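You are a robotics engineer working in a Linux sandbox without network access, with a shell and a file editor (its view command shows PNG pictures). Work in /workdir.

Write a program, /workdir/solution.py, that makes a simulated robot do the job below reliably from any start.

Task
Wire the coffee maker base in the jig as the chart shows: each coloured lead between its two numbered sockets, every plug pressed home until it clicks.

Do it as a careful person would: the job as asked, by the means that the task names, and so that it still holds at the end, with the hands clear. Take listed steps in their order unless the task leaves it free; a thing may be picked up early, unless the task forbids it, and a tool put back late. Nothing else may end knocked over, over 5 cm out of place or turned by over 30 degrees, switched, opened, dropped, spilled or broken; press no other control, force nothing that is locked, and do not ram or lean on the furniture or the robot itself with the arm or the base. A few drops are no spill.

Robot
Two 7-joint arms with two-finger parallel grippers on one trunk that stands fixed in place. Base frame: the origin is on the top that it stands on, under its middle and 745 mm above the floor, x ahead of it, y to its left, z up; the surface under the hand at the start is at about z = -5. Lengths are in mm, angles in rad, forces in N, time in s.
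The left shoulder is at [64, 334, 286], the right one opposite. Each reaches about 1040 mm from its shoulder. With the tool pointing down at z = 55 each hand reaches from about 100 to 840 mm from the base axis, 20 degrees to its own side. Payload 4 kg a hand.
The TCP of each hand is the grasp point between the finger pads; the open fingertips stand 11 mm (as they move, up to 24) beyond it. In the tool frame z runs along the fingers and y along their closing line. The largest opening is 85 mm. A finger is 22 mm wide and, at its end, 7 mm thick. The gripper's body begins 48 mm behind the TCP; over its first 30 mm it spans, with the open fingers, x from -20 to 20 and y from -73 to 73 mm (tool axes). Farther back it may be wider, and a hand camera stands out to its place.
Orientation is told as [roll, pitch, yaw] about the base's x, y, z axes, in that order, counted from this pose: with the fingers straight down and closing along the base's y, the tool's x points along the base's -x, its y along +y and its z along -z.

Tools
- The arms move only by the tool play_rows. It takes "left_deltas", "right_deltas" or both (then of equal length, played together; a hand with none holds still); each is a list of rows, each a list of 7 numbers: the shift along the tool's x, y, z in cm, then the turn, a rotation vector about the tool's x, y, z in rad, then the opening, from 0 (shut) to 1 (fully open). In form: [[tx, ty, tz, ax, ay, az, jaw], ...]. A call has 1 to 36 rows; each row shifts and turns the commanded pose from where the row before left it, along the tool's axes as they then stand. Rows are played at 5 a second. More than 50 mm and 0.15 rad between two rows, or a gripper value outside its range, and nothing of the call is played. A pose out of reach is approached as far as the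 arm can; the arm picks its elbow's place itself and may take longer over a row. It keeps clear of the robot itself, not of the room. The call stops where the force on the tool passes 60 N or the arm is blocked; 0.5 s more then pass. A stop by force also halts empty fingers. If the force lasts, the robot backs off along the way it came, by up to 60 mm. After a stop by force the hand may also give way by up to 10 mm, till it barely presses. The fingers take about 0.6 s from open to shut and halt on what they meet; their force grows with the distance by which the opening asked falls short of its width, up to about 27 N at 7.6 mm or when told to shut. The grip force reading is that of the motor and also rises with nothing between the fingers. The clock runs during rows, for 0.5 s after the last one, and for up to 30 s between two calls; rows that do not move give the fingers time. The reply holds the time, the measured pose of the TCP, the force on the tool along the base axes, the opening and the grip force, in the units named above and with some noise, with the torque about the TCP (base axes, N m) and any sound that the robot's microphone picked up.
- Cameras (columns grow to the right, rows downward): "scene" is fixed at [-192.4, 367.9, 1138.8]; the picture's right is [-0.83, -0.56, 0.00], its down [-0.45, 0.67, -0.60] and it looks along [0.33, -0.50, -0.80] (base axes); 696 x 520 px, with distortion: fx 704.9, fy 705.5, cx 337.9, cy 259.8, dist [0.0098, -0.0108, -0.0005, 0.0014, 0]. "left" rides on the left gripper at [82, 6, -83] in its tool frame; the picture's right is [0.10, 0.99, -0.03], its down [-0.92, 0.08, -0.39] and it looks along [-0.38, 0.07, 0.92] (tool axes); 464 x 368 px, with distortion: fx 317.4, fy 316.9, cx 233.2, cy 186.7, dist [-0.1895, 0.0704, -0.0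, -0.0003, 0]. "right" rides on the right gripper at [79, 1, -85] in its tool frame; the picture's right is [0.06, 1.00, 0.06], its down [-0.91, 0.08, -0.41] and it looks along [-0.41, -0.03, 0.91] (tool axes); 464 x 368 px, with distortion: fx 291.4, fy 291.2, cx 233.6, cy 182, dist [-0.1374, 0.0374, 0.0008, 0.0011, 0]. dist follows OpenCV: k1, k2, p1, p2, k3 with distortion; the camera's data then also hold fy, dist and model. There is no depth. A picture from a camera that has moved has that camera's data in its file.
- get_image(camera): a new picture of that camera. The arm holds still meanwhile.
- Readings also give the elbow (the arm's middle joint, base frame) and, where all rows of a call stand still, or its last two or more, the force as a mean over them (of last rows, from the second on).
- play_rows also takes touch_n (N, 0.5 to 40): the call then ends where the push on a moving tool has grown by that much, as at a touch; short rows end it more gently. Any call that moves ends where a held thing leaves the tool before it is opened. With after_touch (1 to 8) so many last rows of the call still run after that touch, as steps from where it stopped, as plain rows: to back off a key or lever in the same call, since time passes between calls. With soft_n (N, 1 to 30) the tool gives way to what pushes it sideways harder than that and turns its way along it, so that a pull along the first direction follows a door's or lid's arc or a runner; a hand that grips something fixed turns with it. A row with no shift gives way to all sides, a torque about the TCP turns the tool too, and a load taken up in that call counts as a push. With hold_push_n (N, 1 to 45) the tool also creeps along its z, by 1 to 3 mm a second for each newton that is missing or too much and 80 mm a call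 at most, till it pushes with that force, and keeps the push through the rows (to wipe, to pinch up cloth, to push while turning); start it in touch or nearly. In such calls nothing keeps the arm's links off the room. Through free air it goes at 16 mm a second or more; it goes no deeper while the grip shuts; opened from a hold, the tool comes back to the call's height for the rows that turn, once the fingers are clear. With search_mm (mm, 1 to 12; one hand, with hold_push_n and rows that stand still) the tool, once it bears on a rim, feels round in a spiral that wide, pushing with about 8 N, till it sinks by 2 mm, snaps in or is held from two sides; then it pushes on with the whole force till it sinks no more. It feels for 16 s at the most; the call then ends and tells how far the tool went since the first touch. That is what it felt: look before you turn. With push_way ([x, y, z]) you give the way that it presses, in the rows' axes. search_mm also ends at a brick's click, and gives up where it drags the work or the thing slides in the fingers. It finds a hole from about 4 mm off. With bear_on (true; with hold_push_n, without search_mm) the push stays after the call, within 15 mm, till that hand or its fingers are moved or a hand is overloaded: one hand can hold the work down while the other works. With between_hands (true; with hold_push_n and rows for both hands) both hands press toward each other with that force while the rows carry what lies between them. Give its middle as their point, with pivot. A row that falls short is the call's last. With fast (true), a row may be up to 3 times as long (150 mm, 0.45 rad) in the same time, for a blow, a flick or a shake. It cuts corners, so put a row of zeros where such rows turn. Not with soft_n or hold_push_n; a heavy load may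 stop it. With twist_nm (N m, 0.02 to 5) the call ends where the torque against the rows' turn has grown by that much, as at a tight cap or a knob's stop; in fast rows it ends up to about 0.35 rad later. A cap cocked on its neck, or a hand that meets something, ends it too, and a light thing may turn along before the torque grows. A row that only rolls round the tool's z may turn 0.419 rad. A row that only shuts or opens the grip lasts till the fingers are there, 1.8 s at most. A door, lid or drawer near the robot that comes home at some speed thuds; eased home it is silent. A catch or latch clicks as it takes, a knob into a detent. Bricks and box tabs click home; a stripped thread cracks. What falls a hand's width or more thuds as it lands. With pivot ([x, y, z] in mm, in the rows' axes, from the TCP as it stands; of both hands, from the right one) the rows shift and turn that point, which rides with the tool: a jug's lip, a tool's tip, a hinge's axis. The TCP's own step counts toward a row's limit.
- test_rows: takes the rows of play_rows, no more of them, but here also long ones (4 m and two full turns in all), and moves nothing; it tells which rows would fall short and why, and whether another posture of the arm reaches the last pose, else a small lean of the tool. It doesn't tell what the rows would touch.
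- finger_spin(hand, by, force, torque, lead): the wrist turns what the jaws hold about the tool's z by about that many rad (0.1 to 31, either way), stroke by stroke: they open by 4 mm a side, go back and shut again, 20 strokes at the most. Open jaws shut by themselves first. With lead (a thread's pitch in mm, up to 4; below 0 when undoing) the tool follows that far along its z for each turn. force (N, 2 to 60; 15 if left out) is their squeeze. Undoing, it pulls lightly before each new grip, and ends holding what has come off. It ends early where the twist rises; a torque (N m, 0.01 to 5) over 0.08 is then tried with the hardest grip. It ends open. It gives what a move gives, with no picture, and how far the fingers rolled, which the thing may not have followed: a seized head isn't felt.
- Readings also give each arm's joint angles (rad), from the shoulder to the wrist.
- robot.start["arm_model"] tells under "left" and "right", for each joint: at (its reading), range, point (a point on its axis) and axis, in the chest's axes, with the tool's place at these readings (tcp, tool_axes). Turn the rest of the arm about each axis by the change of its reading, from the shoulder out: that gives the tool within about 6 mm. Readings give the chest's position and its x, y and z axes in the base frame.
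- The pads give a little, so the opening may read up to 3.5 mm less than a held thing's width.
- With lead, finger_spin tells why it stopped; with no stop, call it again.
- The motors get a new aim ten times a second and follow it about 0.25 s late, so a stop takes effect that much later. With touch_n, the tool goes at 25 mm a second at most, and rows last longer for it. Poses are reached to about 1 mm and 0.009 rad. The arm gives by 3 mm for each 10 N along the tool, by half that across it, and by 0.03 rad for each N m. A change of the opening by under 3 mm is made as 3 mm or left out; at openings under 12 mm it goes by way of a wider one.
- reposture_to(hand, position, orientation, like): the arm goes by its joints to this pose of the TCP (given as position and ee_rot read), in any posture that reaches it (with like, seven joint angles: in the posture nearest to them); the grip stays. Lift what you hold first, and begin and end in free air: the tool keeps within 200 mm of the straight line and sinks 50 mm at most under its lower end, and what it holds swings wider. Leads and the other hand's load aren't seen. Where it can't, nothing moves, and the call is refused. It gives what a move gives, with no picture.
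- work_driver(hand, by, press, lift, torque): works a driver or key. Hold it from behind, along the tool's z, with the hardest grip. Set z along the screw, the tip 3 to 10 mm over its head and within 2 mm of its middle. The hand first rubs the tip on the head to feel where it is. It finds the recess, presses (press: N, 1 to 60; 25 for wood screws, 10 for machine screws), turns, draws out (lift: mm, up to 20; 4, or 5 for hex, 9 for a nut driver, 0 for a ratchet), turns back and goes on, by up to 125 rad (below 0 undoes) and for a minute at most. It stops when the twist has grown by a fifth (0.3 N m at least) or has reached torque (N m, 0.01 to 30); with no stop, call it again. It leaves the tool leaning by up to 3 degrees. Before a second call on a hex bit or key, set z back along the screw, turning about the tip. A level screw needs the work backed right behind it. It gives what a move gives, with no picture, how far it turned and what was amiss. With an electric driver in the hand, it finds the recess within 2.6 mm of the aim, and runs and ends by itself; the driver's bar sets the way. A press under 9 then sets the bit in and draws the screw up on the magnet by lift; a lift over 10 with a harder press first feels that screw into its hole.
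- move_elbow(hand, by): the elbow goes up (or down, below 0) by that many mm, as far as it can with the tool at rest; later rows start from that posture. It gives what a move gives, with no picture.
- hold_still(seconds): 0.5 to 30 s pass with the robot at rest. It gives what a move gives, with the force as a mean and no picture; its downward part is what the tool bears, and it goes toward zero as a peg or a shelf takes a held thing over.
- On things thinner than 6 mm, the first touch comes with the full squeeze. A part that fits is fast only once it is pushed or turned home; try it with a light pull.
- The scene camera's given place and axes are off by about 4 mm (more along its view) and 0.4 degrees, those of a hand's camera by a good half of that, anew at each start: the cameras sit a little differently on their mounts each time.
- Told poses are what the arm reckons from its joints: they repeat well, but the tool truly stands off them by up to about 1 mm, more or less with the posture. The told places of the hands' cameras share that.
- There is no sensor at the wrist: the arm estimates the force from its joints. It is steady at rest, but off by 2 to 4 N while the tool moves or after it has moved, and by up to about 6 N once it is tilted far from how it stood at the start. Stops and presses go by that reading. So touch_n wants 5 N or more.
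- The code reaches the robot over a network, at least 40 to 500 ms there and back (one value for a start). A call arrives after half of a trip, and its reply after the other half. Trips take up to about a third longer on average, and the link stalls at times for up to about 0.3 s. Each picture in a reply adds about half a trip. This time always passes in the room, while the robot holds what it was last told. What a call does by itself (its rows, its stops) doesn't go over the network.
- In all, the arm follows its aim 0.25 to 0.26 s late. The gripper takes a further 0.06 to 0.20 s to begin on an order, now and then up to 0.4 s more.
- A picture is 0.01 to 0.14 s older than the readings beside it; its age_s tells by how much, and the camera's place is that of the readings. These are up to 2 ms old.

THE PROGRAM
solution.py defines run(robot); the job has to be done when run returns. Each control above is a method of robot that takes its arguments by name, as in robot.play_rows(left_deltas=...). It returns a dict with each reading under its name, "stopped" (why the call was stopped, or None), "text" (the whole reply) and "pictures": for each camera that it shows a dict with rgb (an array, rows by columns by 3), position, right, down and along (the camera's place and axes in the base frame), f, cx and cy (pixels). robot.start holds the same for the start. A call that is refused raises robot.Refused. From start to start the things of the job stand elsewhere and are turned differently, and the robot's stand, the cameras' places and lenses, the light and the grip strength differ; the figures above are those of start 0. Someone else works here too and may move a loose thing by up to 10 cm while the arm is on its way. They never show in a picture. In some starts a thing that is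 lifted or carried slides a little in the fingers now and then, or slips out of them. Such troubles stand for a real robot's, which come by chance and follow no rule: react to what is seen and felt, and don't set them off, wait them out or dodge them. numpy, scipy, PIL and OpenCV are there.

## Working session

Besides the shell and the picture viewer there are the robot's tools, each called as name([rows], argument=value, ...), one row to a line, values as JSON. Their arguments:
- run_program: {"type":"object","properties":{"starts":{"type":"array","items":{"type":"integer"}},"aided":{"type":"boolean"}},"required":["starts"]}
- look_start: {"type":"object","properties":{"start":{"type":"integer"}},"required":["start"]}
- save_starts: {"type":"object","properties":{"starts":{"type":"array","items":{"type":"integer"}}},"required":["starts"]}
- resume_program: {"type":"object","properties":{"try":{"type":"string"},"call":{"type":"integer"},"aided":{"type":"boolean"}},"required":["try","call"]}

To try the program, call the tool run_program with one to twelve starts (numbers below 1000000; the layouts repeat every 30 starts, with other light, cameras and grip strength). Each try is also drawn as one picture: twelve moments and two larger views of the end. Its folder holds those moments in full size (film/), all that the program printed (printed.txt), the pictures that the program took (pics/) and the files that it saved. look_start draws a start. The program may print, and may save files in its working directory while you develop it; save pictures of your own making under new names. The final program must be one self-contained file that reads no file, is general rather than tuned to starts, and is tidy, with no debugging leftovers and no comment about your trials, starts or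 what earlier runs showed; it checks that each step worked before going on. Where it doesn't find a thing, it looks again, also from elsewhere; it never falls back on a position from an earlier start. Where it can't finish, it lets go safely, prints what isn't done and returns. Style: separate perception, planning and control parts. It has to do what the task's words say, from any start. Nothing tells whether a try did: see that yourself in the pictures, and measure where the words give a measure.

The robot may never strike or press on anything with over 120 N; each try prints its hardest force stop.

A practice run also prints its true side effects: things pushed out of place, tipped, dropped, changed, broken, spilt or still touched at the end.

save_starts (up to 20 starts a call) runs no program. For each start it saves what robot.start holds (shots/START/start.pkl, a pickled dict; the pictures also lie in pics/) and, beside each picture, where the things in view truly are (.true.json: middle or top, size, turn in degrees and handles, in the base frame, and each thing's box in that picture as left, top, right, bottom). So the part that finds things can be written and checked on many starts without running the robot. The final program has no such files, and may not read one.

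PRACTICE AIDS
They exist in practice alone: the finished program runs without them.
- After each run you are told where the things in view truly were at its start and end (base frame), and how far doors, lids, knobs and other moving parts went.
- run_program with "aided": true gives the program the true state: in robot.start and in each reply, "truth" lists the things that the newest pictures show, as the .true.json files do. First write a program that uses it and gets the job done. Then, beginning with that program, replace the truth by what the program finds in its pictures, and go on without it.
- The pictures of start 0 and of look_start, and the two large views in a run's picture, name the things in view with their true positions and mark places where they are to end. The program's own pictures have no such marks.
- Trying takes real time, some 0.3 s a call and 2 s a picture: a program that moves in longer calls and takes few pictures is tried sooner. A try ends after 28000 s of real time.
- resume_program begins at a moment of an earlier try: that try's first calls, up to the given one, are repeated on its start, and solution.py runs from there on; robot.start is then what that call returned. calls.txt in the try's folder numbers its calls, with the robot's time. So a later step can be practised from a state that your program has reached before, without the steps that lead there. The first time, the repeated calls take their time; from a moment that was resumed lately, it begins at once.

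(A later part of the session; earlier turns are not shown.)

```bash
cd /workdir && cat src/00_head.py src/31_colours.py src/35_plugs.py src/74_scout.py
```

```text
"""Wires the coffee maker base in its jig as the chart shows.

Lengths are in mm, angles in rad and forces in N; places are in the base frame
unless a name says otherwise.
"""

import functools
import itertools
import re
from dataclasses import dataclass

import cv2
import numpy as np
from scipy import ndimage
from scipy.optimize import least_squares, linear_sum_assignment
from scipy.spatial.transform import Rotation

def hue_of(rgb):
    """Hue in degrees, from -60 to 300."""
    return (cv2.cvtColor(np.float32(rgb), cv2.COLOR_RGB2HSV)[..., 0] + 60) % 360 - 60


def disc(radius):
    return cv2.getStructuringElement(cv2.MORPH_ELLIPSE, (2 * radius + 1,) * 2)


def balance_colours(views, jig):
    """Sets one camera's colour cast from the jig's white parts, and its hue shift from the green lead."""
    mount, whites, greens = views[0].mount, [], []
    tops = np.concatenate([box.pose.outward(plane_grid(Pose(UP), 0.7, 0.7, 0.2).reshape(-1, 3) * box.half)
                           for paint, box in jig.parts if paint == "white"])
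    for view in views:
        colours = sample(view.rgb, view.project(tops))[view.shows(tops) & ~jig.hides(view.pose.p, tops + UP)]
        whites.extend(colours[(colours.max(1) < 250) & (colours.min(1) > 70)] / np.array(PAINTS["white"]))
    if len(whites) > 30:
        cast = np.median(unit(whites), 0)
        mount.cast = cast / cast.mean()
    for view in views:
        colours = sample(view.rgb, view.project(plane_grid(jig.pose.shifted(20 * UP), 110, 260, 2.0))) / mount.cast
        greens.extend(hue_of(colours)[colours[..., 1] - colours[..., ::2].max(-1) > 40])
    if len(greens) > 30:
        mount.hue_shift = float(np.clip(np.median(greens) - 128, -8, 8))


def lead_cover(view, colour):
    """How much of each pixel has a lead's colour, from 0 to 1."""
    if colour not in view.covers:
        weights, least, (low, high), share = LEAD_KEYS[colour]
        image = cv2.GaussianBlur(np.float32(view.rgb / view.mount.cast), (0, 0), 0.6)
        depth = image @ np.float32(weights)
        hue = hue_of(image) - view.mount.hue_shift
        tinted = (depth > least) & (hue > low) & (hue < high)
        sure = tinted & (depth > share * image.max(-1))
        sure = np.uint8(sure & (cv2.blur(np.float32(sure), (3, 3)) > 0.3))
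        glare = np.uint8(tinted & (sure == 0)) & cv2.morphologyEx(sure, cv2.MORPH_CLOSE, disc(14))
        sure |= cv2.dilate(cv2.erode(glare, disc(2)), disc(4)) & glare
        if colour == "brown":
            sure[cv2.dilate(lead_cover(view, "red"), disc(2)) > 0.5] = 0
        full = cv2.dilate(depth * sure, disc(2))
        none = np.minimum(cv2.erode(depth, disc(3)), 0.5 * least)
        cover = np.clip((depth - none) / np.maximum(full - none, 1), 0, 1) * (full > 0)
        view.covers[colour] = np.float32(np.maximum(cover, cv2.erode(sure, disc(2))))
    return view.covers[colour]


def look_alikes(view, jig, colour):
    """1 where the jig's own parts have a lead's colour."""
    return view.silhouette([box for paint, box in jig.parts if paint in LOOK_ALIKES[colour]], 1.5)


PLUG_BALLS = np.array(  # x, y, z, radius: they fill a plug's corners and its sleeve
    [(*corner, BODY_ROUNDING) for corner in BODY_MIDDLE + CORNERS * BODY_CORE]
    + [(0, y, SLEEVE_END[2], r) for y, r in ((9.5, SLEEVE_RADIUS), (12.5, SLEEVE_RADIUS - 0.4))])


def plug_spots(view, jig, colour):
    """Pixels at the middles of the patches of a colour that could be plugs."""
    mask = np.uint8(lead_cover(view, colour) * (1 - look_alikes(view, jig, colour)) > 0.5)
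    depth = cv2.GaussianBlur(cv2.distanceTransform(mask, cv2.DIST_L2, 5), (0, 0), 1.5)
    rows, cols = np.nonzero((depth > 1.8) & (depth == cv2.dilate(depth, disc(4))))
    spots, widths = [], []
    for i in np.argsort(-depth[rows, cols]):
        pixel, width = np.array([cols[i], rows[i]], float), depth[rows[i], cols[i]] + 1.5
        place = view.on_plane(pixel, jig.pose.p + 25 * UP)
        alone = all(norm(pixel - other) > 1.6 * size for other, size in widths)
        widths.append((pixel, width))
        if alone and 3.8 < width * view.mm_per_pixel(place) < 16 and np.all(np.abs(jig.pose.inward(place)) < LEAD_AREA):
            spots.append(pixel)
    return spots


def crossing(eyes, rays):
    """The point nearest to some lines of sight, and its largest distance from them."""
    across = np.eye(3) - np.einsum("ni,nj->nij", rays, rays)
    point = np.linalg.lstsq(across.sum(0), np.einsum("nij,nj->i", across, eyes), rcond=None)[0]
    return point, norm(np.einsum("nij,nj->ni", across, point - eyes)).max()


class Outline:
    """What one picture shows of a plug near a place: lines of sight along its edge, and room for its body."""

    STEP, HALF = 0.5, 27.0

    def __init__(self, view, jig, colour, middle):
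        self.eye, self.range = view.pose.p, norm(middle - view.pose.p)
        self.frame = Pose(middle, swing(view.pose.R[:, 2], unit(middle - self.eye)) @ view.pose.R)
        self.noise = 0.2 + 0.4 * view.mm_per_pixel(middle)
        grid = plane_grid(self.frame, self.HALF, self.HALF, self.STEP)
        pixels, rays = view.project(grid), unit(grid - self.eye)
        cover = sample(lead_cover(view, colour), pixels)
        strange = np.max([lead_cover(view, other) * (1 - look_alikes(view, jig, other))
                          for other in LEAD_COLOURS if other != colour], 0)
        unknown = ((sample(view.unhidden, pixels) < 0.99) | (sample(strange, pixels) > 0.5)
                   | jig.hides(self.eye, grid - 11 * rays, 0.5))
        alike = sample(look_alikes(view, jig, colour), pixels) > 0
        self.seen = 1 - unknown[norm(grid - middle) < 12].mean()
        room = (cover > 0.5) | unknown | alike
        self.room = np.float32(ndimage.distance_transform_edt(room) - ndimage.distance_transform_edt(~room)) * self.STEP
        near_thick = cv2.dilate(np.uint8(self.room > 2.7), disc(11)) > 0
        usable = (cv2.dilate(np.uint8(unknown | alike), disc(2)) == 0) & (norm(grid - middle) < 20) & near_thick
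        edges = []
        for a, b in ((np.s_[1:], np.s_[:-1]), (np.s_[:, 1:], np.s_[:, :-1])):
            edge = ((cover[a] > 0.5) != (cover[b] > 0.5)) & usable[a]
            part = (0.5 - cover[a][edge]) / (cover[b][edge] - cover[a][edge])
            edges.append(rays[a][edge] + part[:, None] * (rays[b][edge] - rays[a][edge]))
        self.rays = np.random.default_rng(0).permutation(unit(np.concatenate(edges)))

    def edge_gaps(self, p, R, scale, count):
        """By how much the lines of sight pass the surface of a plug, for many places p of its middle and axes R."""
        way = self.rays[:count] @ R
        eye = (self.eye - p)[:, None] @ R / scale
        near = eye - way * np.sum(eye * way, -1, keepdims=True)
        corners = CORNERS * BODY_CORE
        corner = corners[np.argmax(2 * near @ corners.T + (way @ corners.T) ** 2, -1)]
        normals = unit(np.concatenate([np.cross(way[..., None, :], np.eye(3)), (
            near - corner + way * np.sum(corner * way, -1, keepdims=True))[..., None, :]], -2))
        body = (np.abs(np.sum(normals * near[..., None, :], -1)) - np.abs(normals) @ BODY_CORE).max(-1) - BODY_ROUNDING
        root = near - (SLEEVE_END - BODY_MIDDLE)[2] * (UP - way * way[..., 2:])
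        axis = (0, 1, 0) - way * way[..., 1:2]
        along = root[..., 1] / np.maximum(axis[..., 1], 1e-6)
        sleeve = norm(root - np.clip(along, 0, SLEEVE_END[1] - 1.5)[..., None] * axis) - SLEEVE_RADIUS
        return np.minimum(body, sleeve) * scale

    def overhangs(self, p, R, scale):
        """How far parts of such plugs would stand out of the patch of their colour."""
        local = self.frame.inward(placed((PLUG_BALLS[:, :3] - BODY_MIDDLE) * scale, p, R))
        flat = np.clip(local[..., :2] * self.range / (self.range + local[..., 2:]), -self.HALF, self.HALF)
        return np.maximum(0, PLUG_BALLS[:, 3] * scale - sample(self.room, (flat + self.HALF) / self.STEP) - self.noise)


def refine_poses(outlines, p, R, scale, count, widths, prior=None):
    """Improves many guesses of a plug's middle p and axes R at once. Returns them with their misfits, best first.

    An edge that is off by much more than the width of its round counts as belonging to something else.
    """
    def errors(p, R):
        edges = np.concatenate([o.edge_gaps(p, R, scale, count) / o.noise for o in outlines], -1)
        hard = [o.overhangs(p, R, scale) / o.noise * np.sqrt(count / 60) for o in outlines]
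        return np.concatenate([edges, *hard] + ([prior(p, R)] if prior else []), -1), edges.shape[1]

    def moved(p, R, step):
        return p + step[..., :3], rot(step[..., 3:] / 10) @ R

    for width in widths:
        error, edges = errors(p, R)
        slopes = np.stack([(errors(*moved(p, R, 0.1 * step))[0] - error) / 0.1 for step in np.eye(6)], 1)
        weights = np.concatenate([1 / (1 + (error[:, :edges] / width) ** 2) ** 2,
                                  1 / np.sqrt(1 + (error[:, edges:] / width) ** 2)], -1)[:, None]
        curvature = (slopes * weights) @ np.swapaxes(slopes, 1, 2) + 2 * np.eye(6)
        p, R = moved(p, R, np.clip(-np.linalg.solve(curvature, (slopes * weights) @ error[..., None])[..., 0], -4, 4))
    error, edges = errors(p, R)
    misfit = (np.sum(error[:, :edges] ** 2 / (error[:, :edges] ** 2 + 2), -1)
              + np.sum(np.sqrt(1 + error[:, edges:] ** 2) - 1, -1)) / max(edges, 1)
    order = np.argsort(misfit)
    return p[order], R[order], misfit[order]


def staying(frame, shift, turn):
    """The prior that a plug's middle and axes are those of a frame, to within a shift and a turn along its axes."""
    return lambda p, R: 3 * np.concatenate([frame.inward(p) / shift, rot_vector(frame.R.T @ R) / turn], -1)


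def plug_at(colour, middle, R, scale):
    return Plug(colour, Pose(middle - R @ BODY_MIDDLE * scale, R), scale)


def pin_shows(views, jig, plug):
    """How clearly the pictures show a streak where a plug's pin should be, from 0 to 1."""
    line, streaks = plug.at(np.outer(np.linspace(-8, -2.5, 8), UP)), []
    for view in views:
        eye = view.pose.p
        seen = view.shows(line) & ~jig.hides(eye, line + UP) & ~plug.body().hides(eye, line, 1.0)
        if seen.sum() > 3:
            across = np.outer(np.arange(-4, 4.1, 0.5), unit(np.cross(plug.pose.R[:, 2], line[0] - eye)))
            profile = np.median(sample(view.rgb, view.project(line[seen, None] + across)).mean(-1), 0)
            inner, flanks = profile[3:-3], profile[[0, -1]]
            streaks.append(max(0, inner.max() - flanks.max()) + max(0, flanks.min() - inner.min()))
    return np.sum(np.tanh(np.divide(streaks, 25))) / (len(streaks) + 0.5)


@dataclass
class Sighting:
    plug: Plug
    misfit: float  # about the share of the edges round it that it leaves unexplained
    lead: float  # by how much the next best way to lie fits worse
    views: float  # how many unhidden views that amounts to

    @property
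    def sure(self):
        return self.misfit < 0.4 and self.lead > 0.06 and self.views > (1.5 if self.lead >= 1 else 2.4)


def fit_plug(views, jig, colour, middle):
    """The sighting of a plug near a place, however it lies; or None."""
    outlines = [Outline(view, jig, colour, middle) for view in views]
    outlines = [outline for outline in outlines if len(outline.rays) > 40]
    if len(outlines) < 2:
        return None
    solid = np.r_[PLUG_BALLS[:, :3], [-(PIN_LENGTH - 3) * UP]] - BODY_MIDDLE

    def sunk(p, R):
        points = placed(solid * jig.scale, p, R)
        free = norm(points[:, -1, None, :2] - jig.holes()[:, :2]).min(-1) < 4
        depths = np.maximum(0, -jig.distance(points))
        depths[free, -1] = 0
        return 1.5 * depths

    R = Rotation.create_group("I").as_matrix()
    p, R, _ = refine_poses(outlines, np.tile(middle, (len(R), 1)), R, jig.scale, 30, (9, 8, 7, 6, 5, 4, 3, 3))
    R = np.concatenate([R[:6], R[0] @ Rotation.create_group("O").as_matrix()])
    p = np.concatenate([p[:6], np.tile(p[0], (24, 1))])
    p, R, _ = refine_poses(outlines, p, R, jig.scale, 60, (6, 5, 4, 3, 2, 2))
    p, R = np.r_[p[:10], p[:2]], np.r_[R[:10], R[:2] @ rot((0, np.pi, 0))]
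    p, R, misfit = refine_poses(outlines, p, R, jig.scale, 200, (2, 2, 2), sunk)
    rank = misfit - [0.25 * pin_shows(views, jig, plug_at(colour, *pose, jig.scale)) ** 2 for pose in zip(p, R)]
    p, R, misfit, rank = (part[np.argsort(rank)] for part in (p, R, misfit, rank))
    lead = np.min(rank[R[:, :, 2] @ R[0][:, 2] < 0.9] - rank[0], initial=0.9)
    seats = jig.holes() + BODY_MIDDLE * jig.scale
    seat = seats[norm(seats - p[0]).argmin()]
    if norm(seat - p[0]) < 3.5 and abs(R[0][2, 2]) > 0.97:
        upright = rot_z(heading(R[0][:, 1]) - np.pi / 2)
        seated = refine_poses(outlines, seat[None], upright[None], jig.scale, 200, (3, 2, 2),
                              staying(Pose(seat, upright), (1.0, 1.0, 0.05), (0.002, 0.002, 1.0)))
        if seated[2][0] < misfit[0] + 0.1:
            (p, R, misfit), lead = seated, 1.0
    return Sighting(plug_at(colour, p[0], R[0], jig.scale), misfit[0], lead, sum(o.seen for o in outlines))


def follow_plug(view, jig, plug, shift, turn):
    """A known plug as one more picture shows it, if it has shifted and turned by about so much; or None."""
    outline = Outline(view, jig, plug.colour, plug.middle)
    if len(outline.rays) < 25:
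        return None
    p, R, misfit = refine_poses([outline], plug.middle[None], plug.pose.R[None], plug.scale, 200, (8, 6, 4, 3, 2, 2),
                                staying(Pose(plug.middle, plug.pose.R), shift, turn))
    return Sighting(plug_at(plug.colour, p[0], R[0], plug.scale), misfit[0], 0.0, outline.seen)


def plug_drift(view, jig, plug):
    """The level way that a plug shows to have slid from its place; none if it is hidden, endless if it has gone."""
    corners = plug.at(BODY_MIDDLE + CORNERS * BODY_HALF)
    if np.mean(view.shows(corners) & ~jig.hides(view.pose.p, corners + 2 * UP)) < 0.6:
        return np.zeros(3)
    seen = follow_plug(view, jig, plug, 2.0, 0.1)
    if seen is None or seen.misfit > 0.55:
        return np.full(3, np.inf)
    return view.on_plane(view.project(seen.plug.middle), plug.middle) - plug.middle


def still_home(views, jig, plug):
    """Whether a plug was put in a socket, and the pictures show its colour there and not the bare socket."""
    sockets = np.array([jig.socket(number) for number in SOCKETS])
    socket, top = sockets[norm(sockets - plug.pose.p).argmin()], plug.at(2 * BODY_MIDDLE + CORNERS * (4, 4, 0))
    shares = [sample(np.maximum(lead_cover(view, plug.colour), look_alikes(view, jig, plug.colour)),
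                     view.project(top)).mean() for view in views if view.shows(top).all()]
    bare = [find_socket(view, socket, jig.scale, 1.5) is not None for view in views]
    return plug.stands_in(sockets) and max(shares, default=1) > 0.5 and sum(bare) < 2


def find_plugs(views, jig, colour, near, within):
    """The sightings of the plugs of one colour round a place, from pictures taken from different sides; best first."""
    sights = [[(view.pose.p, ray) for ray in (view.rays(spot) for spot in plug_spots(view, jig, colour))]
              for view in views]
    places = []
    for first, second in itertools.combinations(sights, 2):
        for pair in itertools.product(first, second):
            eyes, rays = map(np.array, zip(*pair))
            place, gap = crossing(eyes, rays)
            if gap < 3 and norm(rays[0] - rays[1]) > 0.25 and norm(place - near) < within and jig.distance(place) > -1:
                places.append(place)
    fits = []
    while places:
        close = norm(np.array(places)[:, None] - places) < 12
        group = close[close.sum(0).argmax()]
        fits.append(fit_plug(views, jig, colour, np.mean(np.array(places)[group], 0)))
        places = list(np.array(places)[~group])
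    return sorted((fit for fit in fits if fit), key=lambda fit: fit.misfit)


CLOSE, WIDE = (170, 195, 230), (270, 310)  # distances to look from


class Scout:
    """Takes the hands' cameras about to find the jig, the chart and the plugs."""

    def __init__(self, cell):
        self.cell = cell

    def find_jig(self):
        cell, (left, right) = self.cell, self.cell.arms
        for arm in cell.arms:
            cell.rise(arm)
        for arm, place in ((left, (230, -190)), (left, (330, -40)), (right, (380, -330)), (left, (330, 150))):
            cell.engage(arm)
            if cell.travel(arm, Pose((*place, CLEAR_HEIGHT), TOOL_DOWN)):
                jig = find_jig(arm.look(), BENCH_GUESS)
                if jig is not None:
                    survey = Survey(jig)
                    survey.add(arm.view)
                    if survey.views:
                        cell.survey = survey
                        return
        raise Setback("the jig wasn't found")

    def read_chart(self):
        cell, (left, right) = self.cell, self.cell.arms
        for arm, place, yaw, pitch in ((left, (10, 30), 0, 0.6), (left, (10, -60), 0, 0.7), (left, (10, 120), 0, 0.7),
                                       (left, (0, 0), -0.4, 0.6), (left, (0, 0), 0.4, 0.6), (right, (30, 60), 0, 0.5)):
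            cell.engage(arm)
            p = cell.jig.pose.outward((*place, CLEAR_HEIGHT - cell.jig.bench))
            if cell.travel(arm, Pose(p, rot_z(yaw) @ rot((0, -pitch, 0)) @ TOOL_DOWN)):
                cell.chart = read_chart(arm.look(), cell.jig.bench)
                if cell.chart is not None:
                    return
        raise Setback("the chart couldn't be read")

    def calibrate(self, arm):
        """Looks at the sockets from several sides, which shows where they are and how the camera sits."""
        cell = self.cell
        views = [view for view in cell.survey.views if view.mount is arm.mount]
        while len(views) < 4 or (len(views) < 8 and arm.mount.doubt > 0.8):
            views.append(cell.look_at(arm, cell.jig.socket(8), (200, 240, 290), views, turned=True))
        balance_colours(views, cell.jig)
        note('cal', arm.side, len(views), cell.jig.state, arm.mount.doubt, arm.mount.cast, arm.mount.hue_shift)  #D

    def handiest(self, place):
        """The arms, with the one first that looks at a place most easily."""
        over = place + 120 * UP

        def ease(arm):
            return min(arm.reach.slack(over, arm.reach.neutral(over, -UP)), 20) - 30 * (arm in self.cell.parked)

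        return sorted(self.cell.arms, key=ease, reverse=True)

    def record(self, seen):
        """Puts a plug on record, unless it is there already."""
        cell = self.cell
        if all(norm(plug.middle - seen.middle) > 12 for plug in cell.lead(seen.colour)):
            plug = min((plug for plug in cell.lost if plug.colour == seen.colour),
                       key=lambda plug: norm(plug.middle - seen.middle), default=seen)
            plug.move_to(seen.pose)
            cell.plugs.append(plug)
            if plug in cell.lost:
                cell.lost.remove(plug)
            else:
                for plug, mate in itertools.permutations(cell.lead(seen.colour), 2):
                    plug.winding = first_winding(cell.jig, plug, mate)

    def search(self, colours):
        """Looks round until both plugs of each of these colours are on record."""
        cell, jig = self.cell, self.cell.jig

        def missing():
            return [colour for colour in colours if sum(plug.colour == colour for plug in cell.plugs) < 2]

        rounds = [(0, -165), (0, 165), (0, 0), (-110, -140), (110, -140), (110, 140), (-110, 140), (-130, 0),
                  (0, -280), (0, 280)]
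        last_seen = [jig.pose.inward(plug.middle)[:2] for plug in cell.lost if plug.colour in colours]
        for place in jig.pose.outward([(*spot, 25) for spot in last_seen + rounds]):
            views = []
            for _ in range(3):
                if not missing():
                    return
                try:
                    views.append(cell.look_at(self.handiest(place)[0], place, WIDE, views))
                except Setback:
                    break
                for colour in missing():
                    for sighting in find_plugs(views, cell.jig, colour, place, 250):
                        note('search', colour, cell.jig.pose.inward(sighting.plug.middle), sighting.misfit)  #D
                        if sighting.misfit < 0.5 and colour in missing():
                            self.record(sighting.plug)
                if len(views) > 1 and not any(plug.colour in missing() for plug in cell.plugs):
                    break
        if missing():
            raise Setback(f"not both plugs were found of: {', '.join(missing())}")

    def measure(self, plug, arm):
        """Finds how a plug lies, from close by, and returns the views. If it has gone, it is taken off the record."""
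        cell, views, best = self.cell, [], None
        mates = [other for other in cell.plugs if other.colour == plug.colour and other is not plug]
        while len(views) < (5 if best else 3) and not (
                best and best.sure and (len(views) > 3 or best.plug.stands_in(cell.jig.holes()))):
            views.append(cell.look_at(arm, best.plug.middle if best else plug.middle, CLOSE, views))
            best = next((sighting for sighting in find_plugs(views[-4:], cell.jig, plug.colour, plug.middle, 40)
                         if sighting.misfit < 0.6
                         and all(norm(sighting.plug.middle - mate.middle) > 11 for mate in mates)), None)
        if best is None and still_home(views, cell.jig, plug):
            return views
        if best is None:
            cell.lose(plug)
            raise Setback(f"a {plug.colour} plug is no longer where it was")
        note('measure', arm.side, len(views), best.misfit, best.lead, best.views, truly(best.plug))  #D
        plug.move_to(best.plug.pose)
        return views[-4:]

    def inspect(self):
        """Looks over the sockets, and takes those plugs off the record that are no longer in them."""
        cell, middle, views = self.cell, self.cell.jig.socket(8), []
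        for _ in range(3):
            views.append(cell.look_at(self.handiest(middle)[0], middle, WIDE, views))
        for plug in [plug for plug in cell.plugs if plug.socket and not still_home(views, cell.jig, plug)]:
            note('NOT HOME', plug.colour, plug.socket)  #D
            cell.lose(plug)
```

```bash
cd /workdir && cat src/70_arm.py src/72_cell.py src/58_pins.py src/56_laying.py
```

```text
# =============================================================================
# Control
# =============================================================================

MAX_OPENING = 85.0
TOUCH, PROBE, PUSH, HARDEST = 10.0, 28.0, 40.0, 50.0  # forces: to notice a thing, to try a socket, to push a plug home


class Setback(Exception):
    """A step didn't work out."""


class Link:
    """The robot's controls, with the newest readings and a count of the clicks heard."""

    def __init__(self, robot):
        self.robot = robot
        self.readings = dict(robot.start)
        self.sounds = []  #D
        self.clicks = 0

    def call(self, control, **arguments):
        try:
            reply = getattr(self.robot, control)(**arguments)
        except self.robot.Refused as refusal:
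            raise Setback(f"{control} was refused: {refusal}") from refusal
        self.readings.update(reply)
        self.sounds += [line for line in reply["text"].splitlines() if line.startswith("heard")]  #D
        self.clicks += any(line.startswith("heard") and ("snap" in line or "click" in line)
                           for line in reply["text"].splitlines())
        return reply


def rows_through(start, poses, opening):
    """The rows that take a hand's aim from start through the poses."""
    rows = []
    for pose in poses:
        step = start.inverse() @ pose
        rows.append([*(step.p / 10).tolist(), *rot_vector(step.R).tolist(), float(opening) / MAX_OPENING])
        start = pose
    return rows


def paced(start, poses, step, turn):
    """Poses along the same way, at most step and turn apart, and slower at both ends."""
    knots = [start, *poses]
    marks = np.cumsum([0] + [max(norm(b.p - a.p) / step, a.angle_to(b) / turn, 1e-6) for a, b in zip(knots, poses)])
    speeds = np.ones(int(np.ceil(marks[-1])) + 1)
    speeds[[0, -1]] = 0.65, 0.35
    result = []
    for mark in np.cumsum(speeds) / speeds.sum() * marks[-1]:
        i = min(np.searchsorted(marks, mark) - 1, len(poses) - 1)
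        part = (mark - marks[i]) / (marks[i + 1] - marks[i])
        whole = knots[i].inverse() @ knots[i + 1]
        result.append(knots[i] @ Pose(part * whole.p, rot(part * rot_vector(whole.R))))
    return result


class Arm:
    """One arm, with its gripper and camera."""

    def __init__(self, link, side):
        self.link, self.side = link, side
        chest = Pose(link.readings["chest position"], np.transpose(link.readings["chest axes"]))
        self.reach = Reach(link.readings["arm_model"][side], chest)
        self.mount = Mount()
        self.aim = self.pose
        self.opening = min(self.width, MAX_OPENING)
        self.free_moves = 0
        self.view = View(link.robot.start["pictures"][side], self.mount, self.pose, self.width)

    def reading(self, name):
        return np.array(self.link.readings[f"{self.side}_{name}"], float)

    @property
    def pose(self):
        turn = Rotation.from_euler("xyz", self.reading("ee_rot")).as_matrix()
        return Pose(self.reading("position"), turn @ TOOL_DOWN)

    @property
    def width(self):
        return float(self.reading("width"))

    @property
    def force(self):
        return self.reading("ft_force")

    @property
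    def spin(self):
        return float(self.reach.spin_sign * self.reading("joint angles")[6])

    @property
    def holding(self):
        return self.opening == 0

    @property
    def windup(self):
        """How far the upper arm or the forearm is rolled out of the plain posture."""
        return np.abs(self.reading("joint angles")[[2, 4]]).max()

    def solids(self):
        """Its hand and forearm, as they stand."""
        wrist = self.reach.wrist(self.aim.p, self.aim.R[:, 2])
        balls = zip(self.aim.outward(HAND_BALLS[:, :3]), HAND_BALLS[:, 3])
        return (finger_boxes(self.aim, self.width) + [Rod(centre, centre, radius) for centre, radius in balls]
                + [Rod(wrist, self.reach.elbow(wrist), COLUMN_RADIUS + 10)])

    def look(self):
        reply = self.link.call("get_image", camera=self.side)
        self.view = View(reply["pictures"][self.side], self.mount, self.pose, self.width)
        return self.view

    def can_follow(self, *legs):
        """Whether the robot finds all of these ways, one after the other, within the arm's reach."""
        stride = 1 + sum(map(len, legs)) // (36 - len(legs))
        rows = rows_through(self.aim, [pose for leg in legs for pose in leg[::-stride][::-1]], self.opening)
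        try:
            return "every row is in reach" in self.link.call("test_rows", **{f"{self.side}_deltas": rows})["text"]
        except Setback:
            return False

    def play(self, poses, **options):
        """Takes the aim through the poses, one to a row. Returns why the robot stopped early, or None."""
        for first in range(0, len(poses), 36):
            part = poses[first:first + 36]
            rows = rows_through(self.aim, part, self.opening)
            reply = self.link.call("play_rows", **{f"{self.side}_deltas": rows}, **options)
            row = re.search(r"stopped in row (\d+).*on the row's line", reply["text"])
            if row:
                way = [self.aim, *part][:int(row[1]) + 1]
                along = next((unit(way[-1].p - pose.p) for pose in way[::-1] if norm(way[-1].p - pose.p) > 0.01), UP)
                self.aim = way[-1].shifted(along * ((self.pose.p - way[-1].p) @ along))
            else:
                self.aim = self.pose if reply["stopped"] or "now the measured" in reply["text"] else part[-1]
            if reply["stopped"]:
                return reply["stopped"]
        return None

    def follow(self, poses, step=45.0, turn=0.14, **options):
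        """Moves through free air, and checks that the hand arrived."""
        stopped = self.play(paced(self.aim, poses, step, turn) + [poses[-1]], **options)
        if stopped or norm(self.pose.p - self.aim.p) > 9 or self.pose.angle_to(self.aim) > 0.06:
            self.aim, self.free_moves = self.pose, 0
            raise Setback(f"the {self.side} hand didn't arrive ({stopped or 'out of reach'})")
        self.free_moves += 1
        miss = self.aim.inverse() @ self.pose
        self.aim = self.aim.nudged(np.r_[miss.p, rot_vector(miss.R)] * max(1 / self.free_moves, 0.1))

    def unwind(self, goal):
        """Goes to a pose by the joints, into the plain posture with the elbow up."""
        turn = self.reach.turn_sign * heading(goal.p - self.reach.shoulder)
        self.link.call("reposture_to", hand=self.side, position=goal.p.tolist(), like=[turn, 0.4, 0, 1.4, 0, 1.3, 0],
                       orientation=Rotation.from_matrix(goal.R @ TOOL_DOWN).as_euler("xyz").tolist())
        self.aim, self.free_moves = self.pose, 0

    def feel(self, by, force, step=1.5):
        """Shifts the hand until the push on it has grown by force. Returns whether it met something."""
        count = int(norm(by) / step) + 1
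        return bool(self.play([self.aim.shifted(by * (i + 1) / count) for i in range(count)], touch_n=force))

    def close_in(self, goal, way, distances):
        """Comes toward a goal from the side way, taking a better aim at each of the distances from it.

        Returns whether it met something.
        """
        trim, unloaded = np.zeros(3), self.force
        for distance in distances:
            if (self.feel(goal + distance * way + trim - self.aim.p, TOUCH, 3.0 if distance > 5 else 1.5)
                    or (self.force - unloaded) @ way > TOUCH):
                return True
            miss = goal - self.pose.p
            miss -= way * (miss @ way)
            trim += np.clip(0.7 * miss, -1.5, 1.5)
            note('  close', distance, miss)  #D
        return False

    def grip(self, opening):
        self.opening = opening
        self.play([self.aim] * 2)

    def release(self):
        if self.holding:
            self.grip(max(self.width + RELEASE, PINCH))


BENCH_GUESS = -5.0
CLEAR_HEIGHT = 340.0  # of the TCP: over everything that stands on the bench


class Cell:
    """Both arms and what is known of the bench. A hand that holds nothing makes way for the other one."""

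    def __init__(self, robot):
        self.link = Link(robot)
        self.arms = [Arm(self.link, side) for side in ("left", "right")]
        self.posts = [MAST[0]] + [Rod(arm.reach.shoulder * (1, 1, 0), arm.reach.shoulder + 20 * UP, COLUMN_RADIUS)
                                  for arm in self.arms]
        self.parked = set()
        self.survey = self.chart = None
        self.plugs, self.lost = [], []

    @property
    def jig(self):
        return self.survey.jig

    def other(self, arm):
        return self.arms[arm is self.arms[0]]

    def lead(self, colour):
        return [plug for plug in self.plugs if plug.colour == colour]

    def mate(self, plug):
        return next(other for other in self.lead(plug.colour) if other is not plug)

    def lose(self, plug):
        """Takes a plug off the record, to be looked for again."""
        if plug in self.plugs:
            self.plugs.remove(plug)
            self.lost.append(plug)
            plug.socket = 0

    def space(self, arm, without=None):
        room = self.posts + MAST[1:]
        if self.survey is None:
            return Space(arm.reach, CLEAR_HEIGHT - TRAVEL_HEIGHT - 30, [], room)
        jig, idle = self.jig, self.other(arm)
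        rest = idle.aim if idle.holding else self.rest_pose(idle)
        elbow = idle.reach.elbow(idle.reach.wrist(rest.p, rest.R[:, 2]))
        room += [Rod(idle.reach.shoulder, elbow, COLUMN_RADIUS + 10), *(idle.solids() if idle.holding else [])]
        room += [Box(jig.pose, (-230, side * 335, -50), (900, side * 900, 125)) for side in (-1, 1)]
        room.append(Box(jig.pose, (230, -900, -50), (900, -240, 125)))
        room.append(Box(jig.pose, (260, 240, -50), (900, 900, 300)))
        room.append(self.chart.box() if self.chart else Box(jig.pose, (110, -500, -50), (900, 500, 290)))
        work = [box for _, box in jig.parts]
        for plug in self.plugs:
            if plug is not without:
                work += [plug.body(), plug.sleeve()]
        return Space(arm.reach, jig.bench, work, room)

    @staticmethod
    def rest_pose(arm):
        shoulder = arm.reach.shoulder
        p = (shoulder + 380 * level(-0.1 if arm.side == "left" else -1.1)) * (1, 1, 0) + (CLEAR_HEIGHT + 40) * UP
        return Pose(p, arm.reach.neutral(p, -UP) @ rot_z(np.clip(arm.spin, -1.5, 1.5)))

    def way_to(self, arm, goal, then=()):
        """A way from the hand's place to the goal that the robot can follow and go on from; or None."""
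        space = self.space(arm)
        start = space.above(arm.aim, arm.opening)
        for poses, _ in routes(space, start, arm.spin, goal, arm.opening):
            if arm.can_follow([start], poses, *then):
                return [start, *poses]
        return None

    def travel(self, arm, goal):
        way = self.way_to(arm, goal)
        if way is not None:
            arm.follow(way)
        return way is not None

    def rise(self, arm):
        """Takes a hand straight up to the clear height, drawing it in where the arm is too short."""
        goal = arm.aim.shifted(UP * max(0.0, CLEAR_HEIGHT - arm.aim.p[2]))
        poses = [arm.aim.shifted((goal.p - arm.aim.p) * part) for part in (0.33, 0.67, 1.0)]
        for pose in poses:
            while norm(arm.reach.wrist(pose.p, pose.R[:, 2]) - arm.reach.shoulder) > arm.reach.far - 15:
                pose.p += 5 * unit((arm.reach.shoulder - pose.p) * (1, 1, 0))
        arm.follow(poses)

    def park(self, arm, afresh=False):
        if afresh or (arm not in self.parked and (arm.windup > 1.4 or not self.travel(arm, self.rest_pose(arm)))):
            self.rise(arm)
            p = self.rest_pose(arm).p
            arm.unwind(Pose(p, arm.reach.neutral(p, -UP)))
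            note('unwound', arm.side, arm.reading('joint angles'))  #D
        self.parked.add(arm)

    def engage(self, arm):
        self.park(self.other(arm))
        if arm.windup > (1.4 if arm in self.parked else 1.9):
            self.park(arm, afresh=True)
        self.parked.discard(arm)

    def look(self, arm):
        view = arm.look()
        self.survey.add(view, [plug.socket for plug in self.plugs])
        return view

    def vantage(self, arm, target, ranges, earlier=(), turned=False):
        return viewpoints(self.space(arm), self.jig, arm.aim, arm.spin, arm.view, target, ranges, earlier,
                          arm.opening, turned)

    def look_at(self, arm, target, ranges, earlier=(), turned=False):
        """A new picture of a place, from another side than the earlier ones."""
        self.engage(arm)
        for pose in itertools.islice(self.vantage(arm, target, ranges, earlier, turned), 12):
            if self.travel(arm, pose):
                return self.look(arm)
        raise Setback(f"the {arm.side} hand finds no place to look from")


class PinGuesses:
    """How far the tip of a held plug's pin may be from where it is thought to be.

    Many guesses, some with the plug slid and turned in the fingers, are weighed by what is seen and felt.
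    """

    COUNT = 40000

    def __init__(self, closing):
        self.rng = rng = np.random.default_rng(0)
        sideways, shape = unit(np.cross(closing, UP)), (self.COUNT, 1)
        slid = rng.random(shape) < 0.4
        self.body = (rng.standard_t(4, (self.COUNT, 3)) * (0.45, 0.45, 0.35)
                     + slid * (rng.normal(0, 0.8, shape) * sideways - np.abs(rng.normal(0, 3, shape)) * UP))
        self.tip = self.body + rng.standard_t(3, shape) * np.where(slid, 1.3, 0.2) * sideways
        self.weights = np.ones(self.COUNT)

    def weigh(self, deviations):
        self.weights *= (1 + deviations ** 2 / 4) ** -2.5
        self.weights /= self.weights.sum()

    def see(self, offset, across):
        self.weigh((self.body @ across - offset) / 0.55)

    def feel(self, reached):
        """The tip, as thought, was stopped at this place from the middle of the hole."""
        tip = reached + self.tip
        off = norm(tip[:, :2])
        self.weights[off < CATCH] *= 0.1
        self.weigh((tip[:, 2] + 0.5 + FUNNEL_SLOPE * np.clip(FUNNEL - off, 0, FUNNEL - CATCH)) / 0.3)
        self.tip += 0.08 * self.rng.standard_t(2, self.tip.shape).clip(-40, 40)

    def likeliest(self):
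        edges = np.arange(-8.1, 8.2, 0.2)
        density = ndimage.gaussian_filter(np.histogram2d(*self.tip.T[:2], edges, weights=self.weights)[0], 3)
        spot = edges[list(np.unravel_index(density.argmax(), density.shape))] + 0.1
        return np.r_[spot, np.average(self.tip[:, 2], weights=self.weights * np.exp(-norm(self.tip[:, :2] - spot)))]


SPREADING, UNPLUGGING, LAYING = 5.0, 8.0, 16.0  # the costs of the detours that only bring a plug into the open
HANG = np.array([0.0, 45.0, -284.0])  # where a plug hangs from its upright mate, in the mate's frame
LIFT = 60 * UP  # how far it is lifted so


def open_spots(cell, plug):
    """Places on the bench or a rack where a plug would lie clear, with room for a hand over it; and their costs."""
    jig, space = cell.jig, cell.space(cell.arms[0], plug)
    flat = jig.pose.shifted(plug.width / 2 * UP)
    bench = plane_grid(flat, 175, 300, 25).reshape(-1, 3)
    gaps = Space(space.reach, -np.inf, [], space.work + space.room).distance(bench)
    racks = flat.outward([(x * jig.scale, side * (RACK_OFFSET - 2), RACK_HALF[2] * jig.scale)
                          for side in (-1, 1) for x in range(-75, 76, 15)])
    others = np.array([other.middle for other in cell.plugs if other is not plug])
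    spots, gaps = np.r_[bench, racks], np.r_[gaps, np.minimum(norm(racks[:, None] - others).min(1) - 10, 30)]
    room = np.min([solid.distance(spots + 120 * UP) for solid in space.room], 0)
    slack = np.max([arm.reach.slack(spots, arm.reach.neutral(spots, -UP)) for arm in cell.arms], 0)
    costs = 3 * np.exp(-gaps / 20) + 12 * np.exp(-room / 40) + 3 * np.exp(-slack / 25)
    costs += sum(4 * np.exp(-norm(spots - spot) / 50) for spot in plug.laid)
    for colour in LEAD_COLOURS.keys() - {plug.colour}:
        if len(cell.lead(colour)) == 2:
            costs += 5 * np.exp(-(cord_between(*cell.lead(colour)).distance(spots) / 35) ** 2)
    return spots[gaps > 24], costs[gaps > 24]


def spreading_moves(cell, plug, cords=np.zeros((0, 3))):
    """The ways to bring a standing plug to a socket and, on the way, to lay out its fallen mate beyond the racks."""
    mate, moves = cell.mate(plug), hole_moves(cell, plug, cords)
    spots, spot_costs = open_spots(cell, mate)
    spot_costs += norm(spots - mate.middle) / 50 + 10 * (np.abs(cell.jig.pose.inward(spots)[:, 1]) < RACK_OFFSET + 60)
    for move in moves:
        local = move.goal.inward(spots) * (1, 1, 0)
        costs = spot_costs + ((norm(local) - 0.8 * CORD_LENGTH) / 40) ** 2 + 2 * (1 - unit(local)[:, 1])
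        move.spot = spots[costs.argmin()]
        top = move.goal.shifted(move.spot + LIFT - move.goal.outward(HANG)) @ move.hold
        move.cost += (SPREADING + UNPLUGGING * bool(plug.socket) + len(mate.laid) + 0.3 * costs.min()
                      + 10 * norm(move.arm.reach.lean(top.p, top.R[:, 2]) - top.R[:, 2]))
    return moves


def spreading_way(space, move, start, spin, fallen):
    """Three legs of a way for the tool, or None: it lifts a fallen plug by the cord, so that this untwists,
    takes it to the move's spot, and draws the cord out from there toward the socket."""
    hang, home = move.goal.R @ HANG, move.goal @ move.hold
    toward = unit((move.goal.p - move.spot) * (1, 1, 0))
    sweep = rot_vector(swing(unit(-hang), unit(toward + 0.45 * UP)))
    places = [fallen - hang + LIFT, move.spot - hang + LIFT,
              *(move.spot - rot(part * sweep) @ hang for part in np.linspace(0, 1, 6))]
    p = np.array(places) + home.p - move.goal.p
    R = swing(home.R[:, 2], space.reach.lean(p, home.R[:, 2])) @ home.R
    top, over, *down = map(Pose, p, R)
    rise = next(routes(space, start, spin, top, move.plug.width, turn=move.turn), None)
    if rise is None or space.travel_clearance(p, R, move.plug.width).min() < 15:
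        return None
    return rise[0], [over], [*down, space.above(home, move.plug.width)]


def resting_places(cell, plug, cord):
    """The best ways to lay a plug down so that a hand can get at it: cost, place and turn.

    Pushing a plug toward its own cord costs extra, since that buckles the cord into loops.
    """
    mate = cell.mate(plug)
    spots, spot_costs = open_spots(cell, plug)
    pushes = np.maximum(0, (spots - plug.middle) @ unit((cord.mean(0) - plug.middle) * (1, 1, 0)))
    spot_costs += norm(spots - plug.middle) / 100 + (pushes / 55) ** 2
    chosen = np.flatnonzero(norm(spots - mate.middle) < 0.75 * CORD_LENGTH)
    chosen = chosen[np.argsort(spot_costs[chosen])[:50]]
    if not len(chosen):
        return []
    spots, spot_costs = spots[chosen], spot_costs[chosen]
    costs, turns = np.swapaxes([cord_costs(cell, plug, mate, spot, plug.heading + HEADINGS) for spot in spots], 0, 1)
    costs += spot_costs[:, None]
    places, rank = [], costs.copy()
    for _ in range(30):
        best = spot, _ = np.unravel_index(rank.argmin(), rank.shape)
        places.append((costs[best] + LAYING, spots[spot], turns[best]))
        rank += 0.7 * (norm(spots - spots[spot]) < 60)[:, None] * (np.abs(turns - turns[best]) < 0.4)
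        rank[best] = np.inf
    return places


def cord_grasps(plug, cord):
    """Ways to pinch a cord, given as points from its plug on: the tool's places and axes, costs and lengths of cord."""
    line = np.r_[plug.at(SLEEVE_END + np.outer((-8, -4, 0, 4), (0, 1, 0))), cord[2:]]
    lengths = np.cumsum(np.r_[-8, norm(np.diff(line, axis=0))])
    leans = [(rot((0, pitch, 0)) @ rot((roll, 0, 0)), abs(roll))
             for pitch, roll in itertools.product((0, -0.25, 0.25, -0.5, 0.5), repeat=2)]
    grasps = []
    for i in range(3, max(4, len(line) - 2), 2):
        stretch = line[i - 3:i + 4]
        along = unit(stretch[-1] - stretch[0])
        crooked = np.ptp(stretch @ level(heading(along) + np.pi / 2))
        for flip, (lean, awry), (depth, risk) in itertools.product((0, np.pi), leans, ((7, 0), (4.5, 0.4), (2.5, 1.5))):
            R = rot_z(heading(along) + flip) @ TOOL_DOWN @ lean
            grasps.append((line[i] - R[:, 2] * (fingertip_reach(PINCH) - depth), R,
                           awry + risk + lengths[i] / 15 + crooked / 4 + along[2] ** 2, lengths[i]))
    return tuple(map(np.array, zip(*grasps)))


def cord_moves(cell, plug, cord, cords):
    """The ways to take a plug by its cord, and by no other stretch of cord, and lay it down in the open."""
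    gaps = norm(cords[:, None] - cord)
    along = np.where(gaps.min(1) < 4.5, np.cumsum(np.r_[0, norm(np.diff(cord, axis=0))])[gaps.argmin(1)], np.inf)
    along[plug.sleeve().distance(cords) < 2] = 0
    grasps, places, moves = cord_grasps(plug, cord), resting_places(cell, plug, cord), []
    lowest = plug.at(np.r_[BODY_MIDDLE + CORNERS * BODY_HALF, [-PIN_LENGTH * UP]])[:, 2].min()
    for arm in cell.arms:
        space = cell.space(arm, plug)
        beside_plug = Space(space.reach, space.bench, space.work + [plug.body()], space.room)
        pick_cost = grasps[2] + pose_cost(beside_plug, *grasps[:2], 0, PINCH)
        usable = np.isfinite(pick_cost)
        p, R, _, lengths = (part[usable] for part in grasps)
        pick_cost[usable] += 1.5 * snag_costs(cords, p, R, PINCH, np.abs(along - lengths[:, None]) < 40)
        chosen = np.argsort(pick_cost)[:min(150, usable.sum())]
        p, R, _, lengths = (part[chosen] for part in grasps)
        for place_cost, spot, turn in places:
            middle = spot + (plug.middle[2] - lowest - plug.width / 2 + 1) * UP
            end_p, end_R = (p - plug.middle) @ rot_z(turn).T + middle, rot_z(turn) @ R
            lifts = np.maximum(0, space.bench + 4 - placed(finger_points(0, PINCH), end_p, end_R)[..., 2].min(-1))
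            cost = place_cost + pick_cost[chosen] + pose_cost(space, end_p + lifts[:, None] * UP, end_R, 0, PINCH)
            cost[np.abs(space.reach.turn(p, R, end_p, end_R) - turn) > np.pi] = np.inf
            for i in np.argsort(cost)[:min(3, np.isfinite(cost).sum())]:
                goal = plug_at(plug.colour, middle + lifts[i] * UP, rot_z(turn) @ plug.pose.R, plug.scale).pose
                moves.append(Move(cost[i], arm, plug, plug.pose.inverse() @ Pose(p[i], R[i]), PINCH, goal, turn,
                                  dangle=lengths[i]))
    return moves
```

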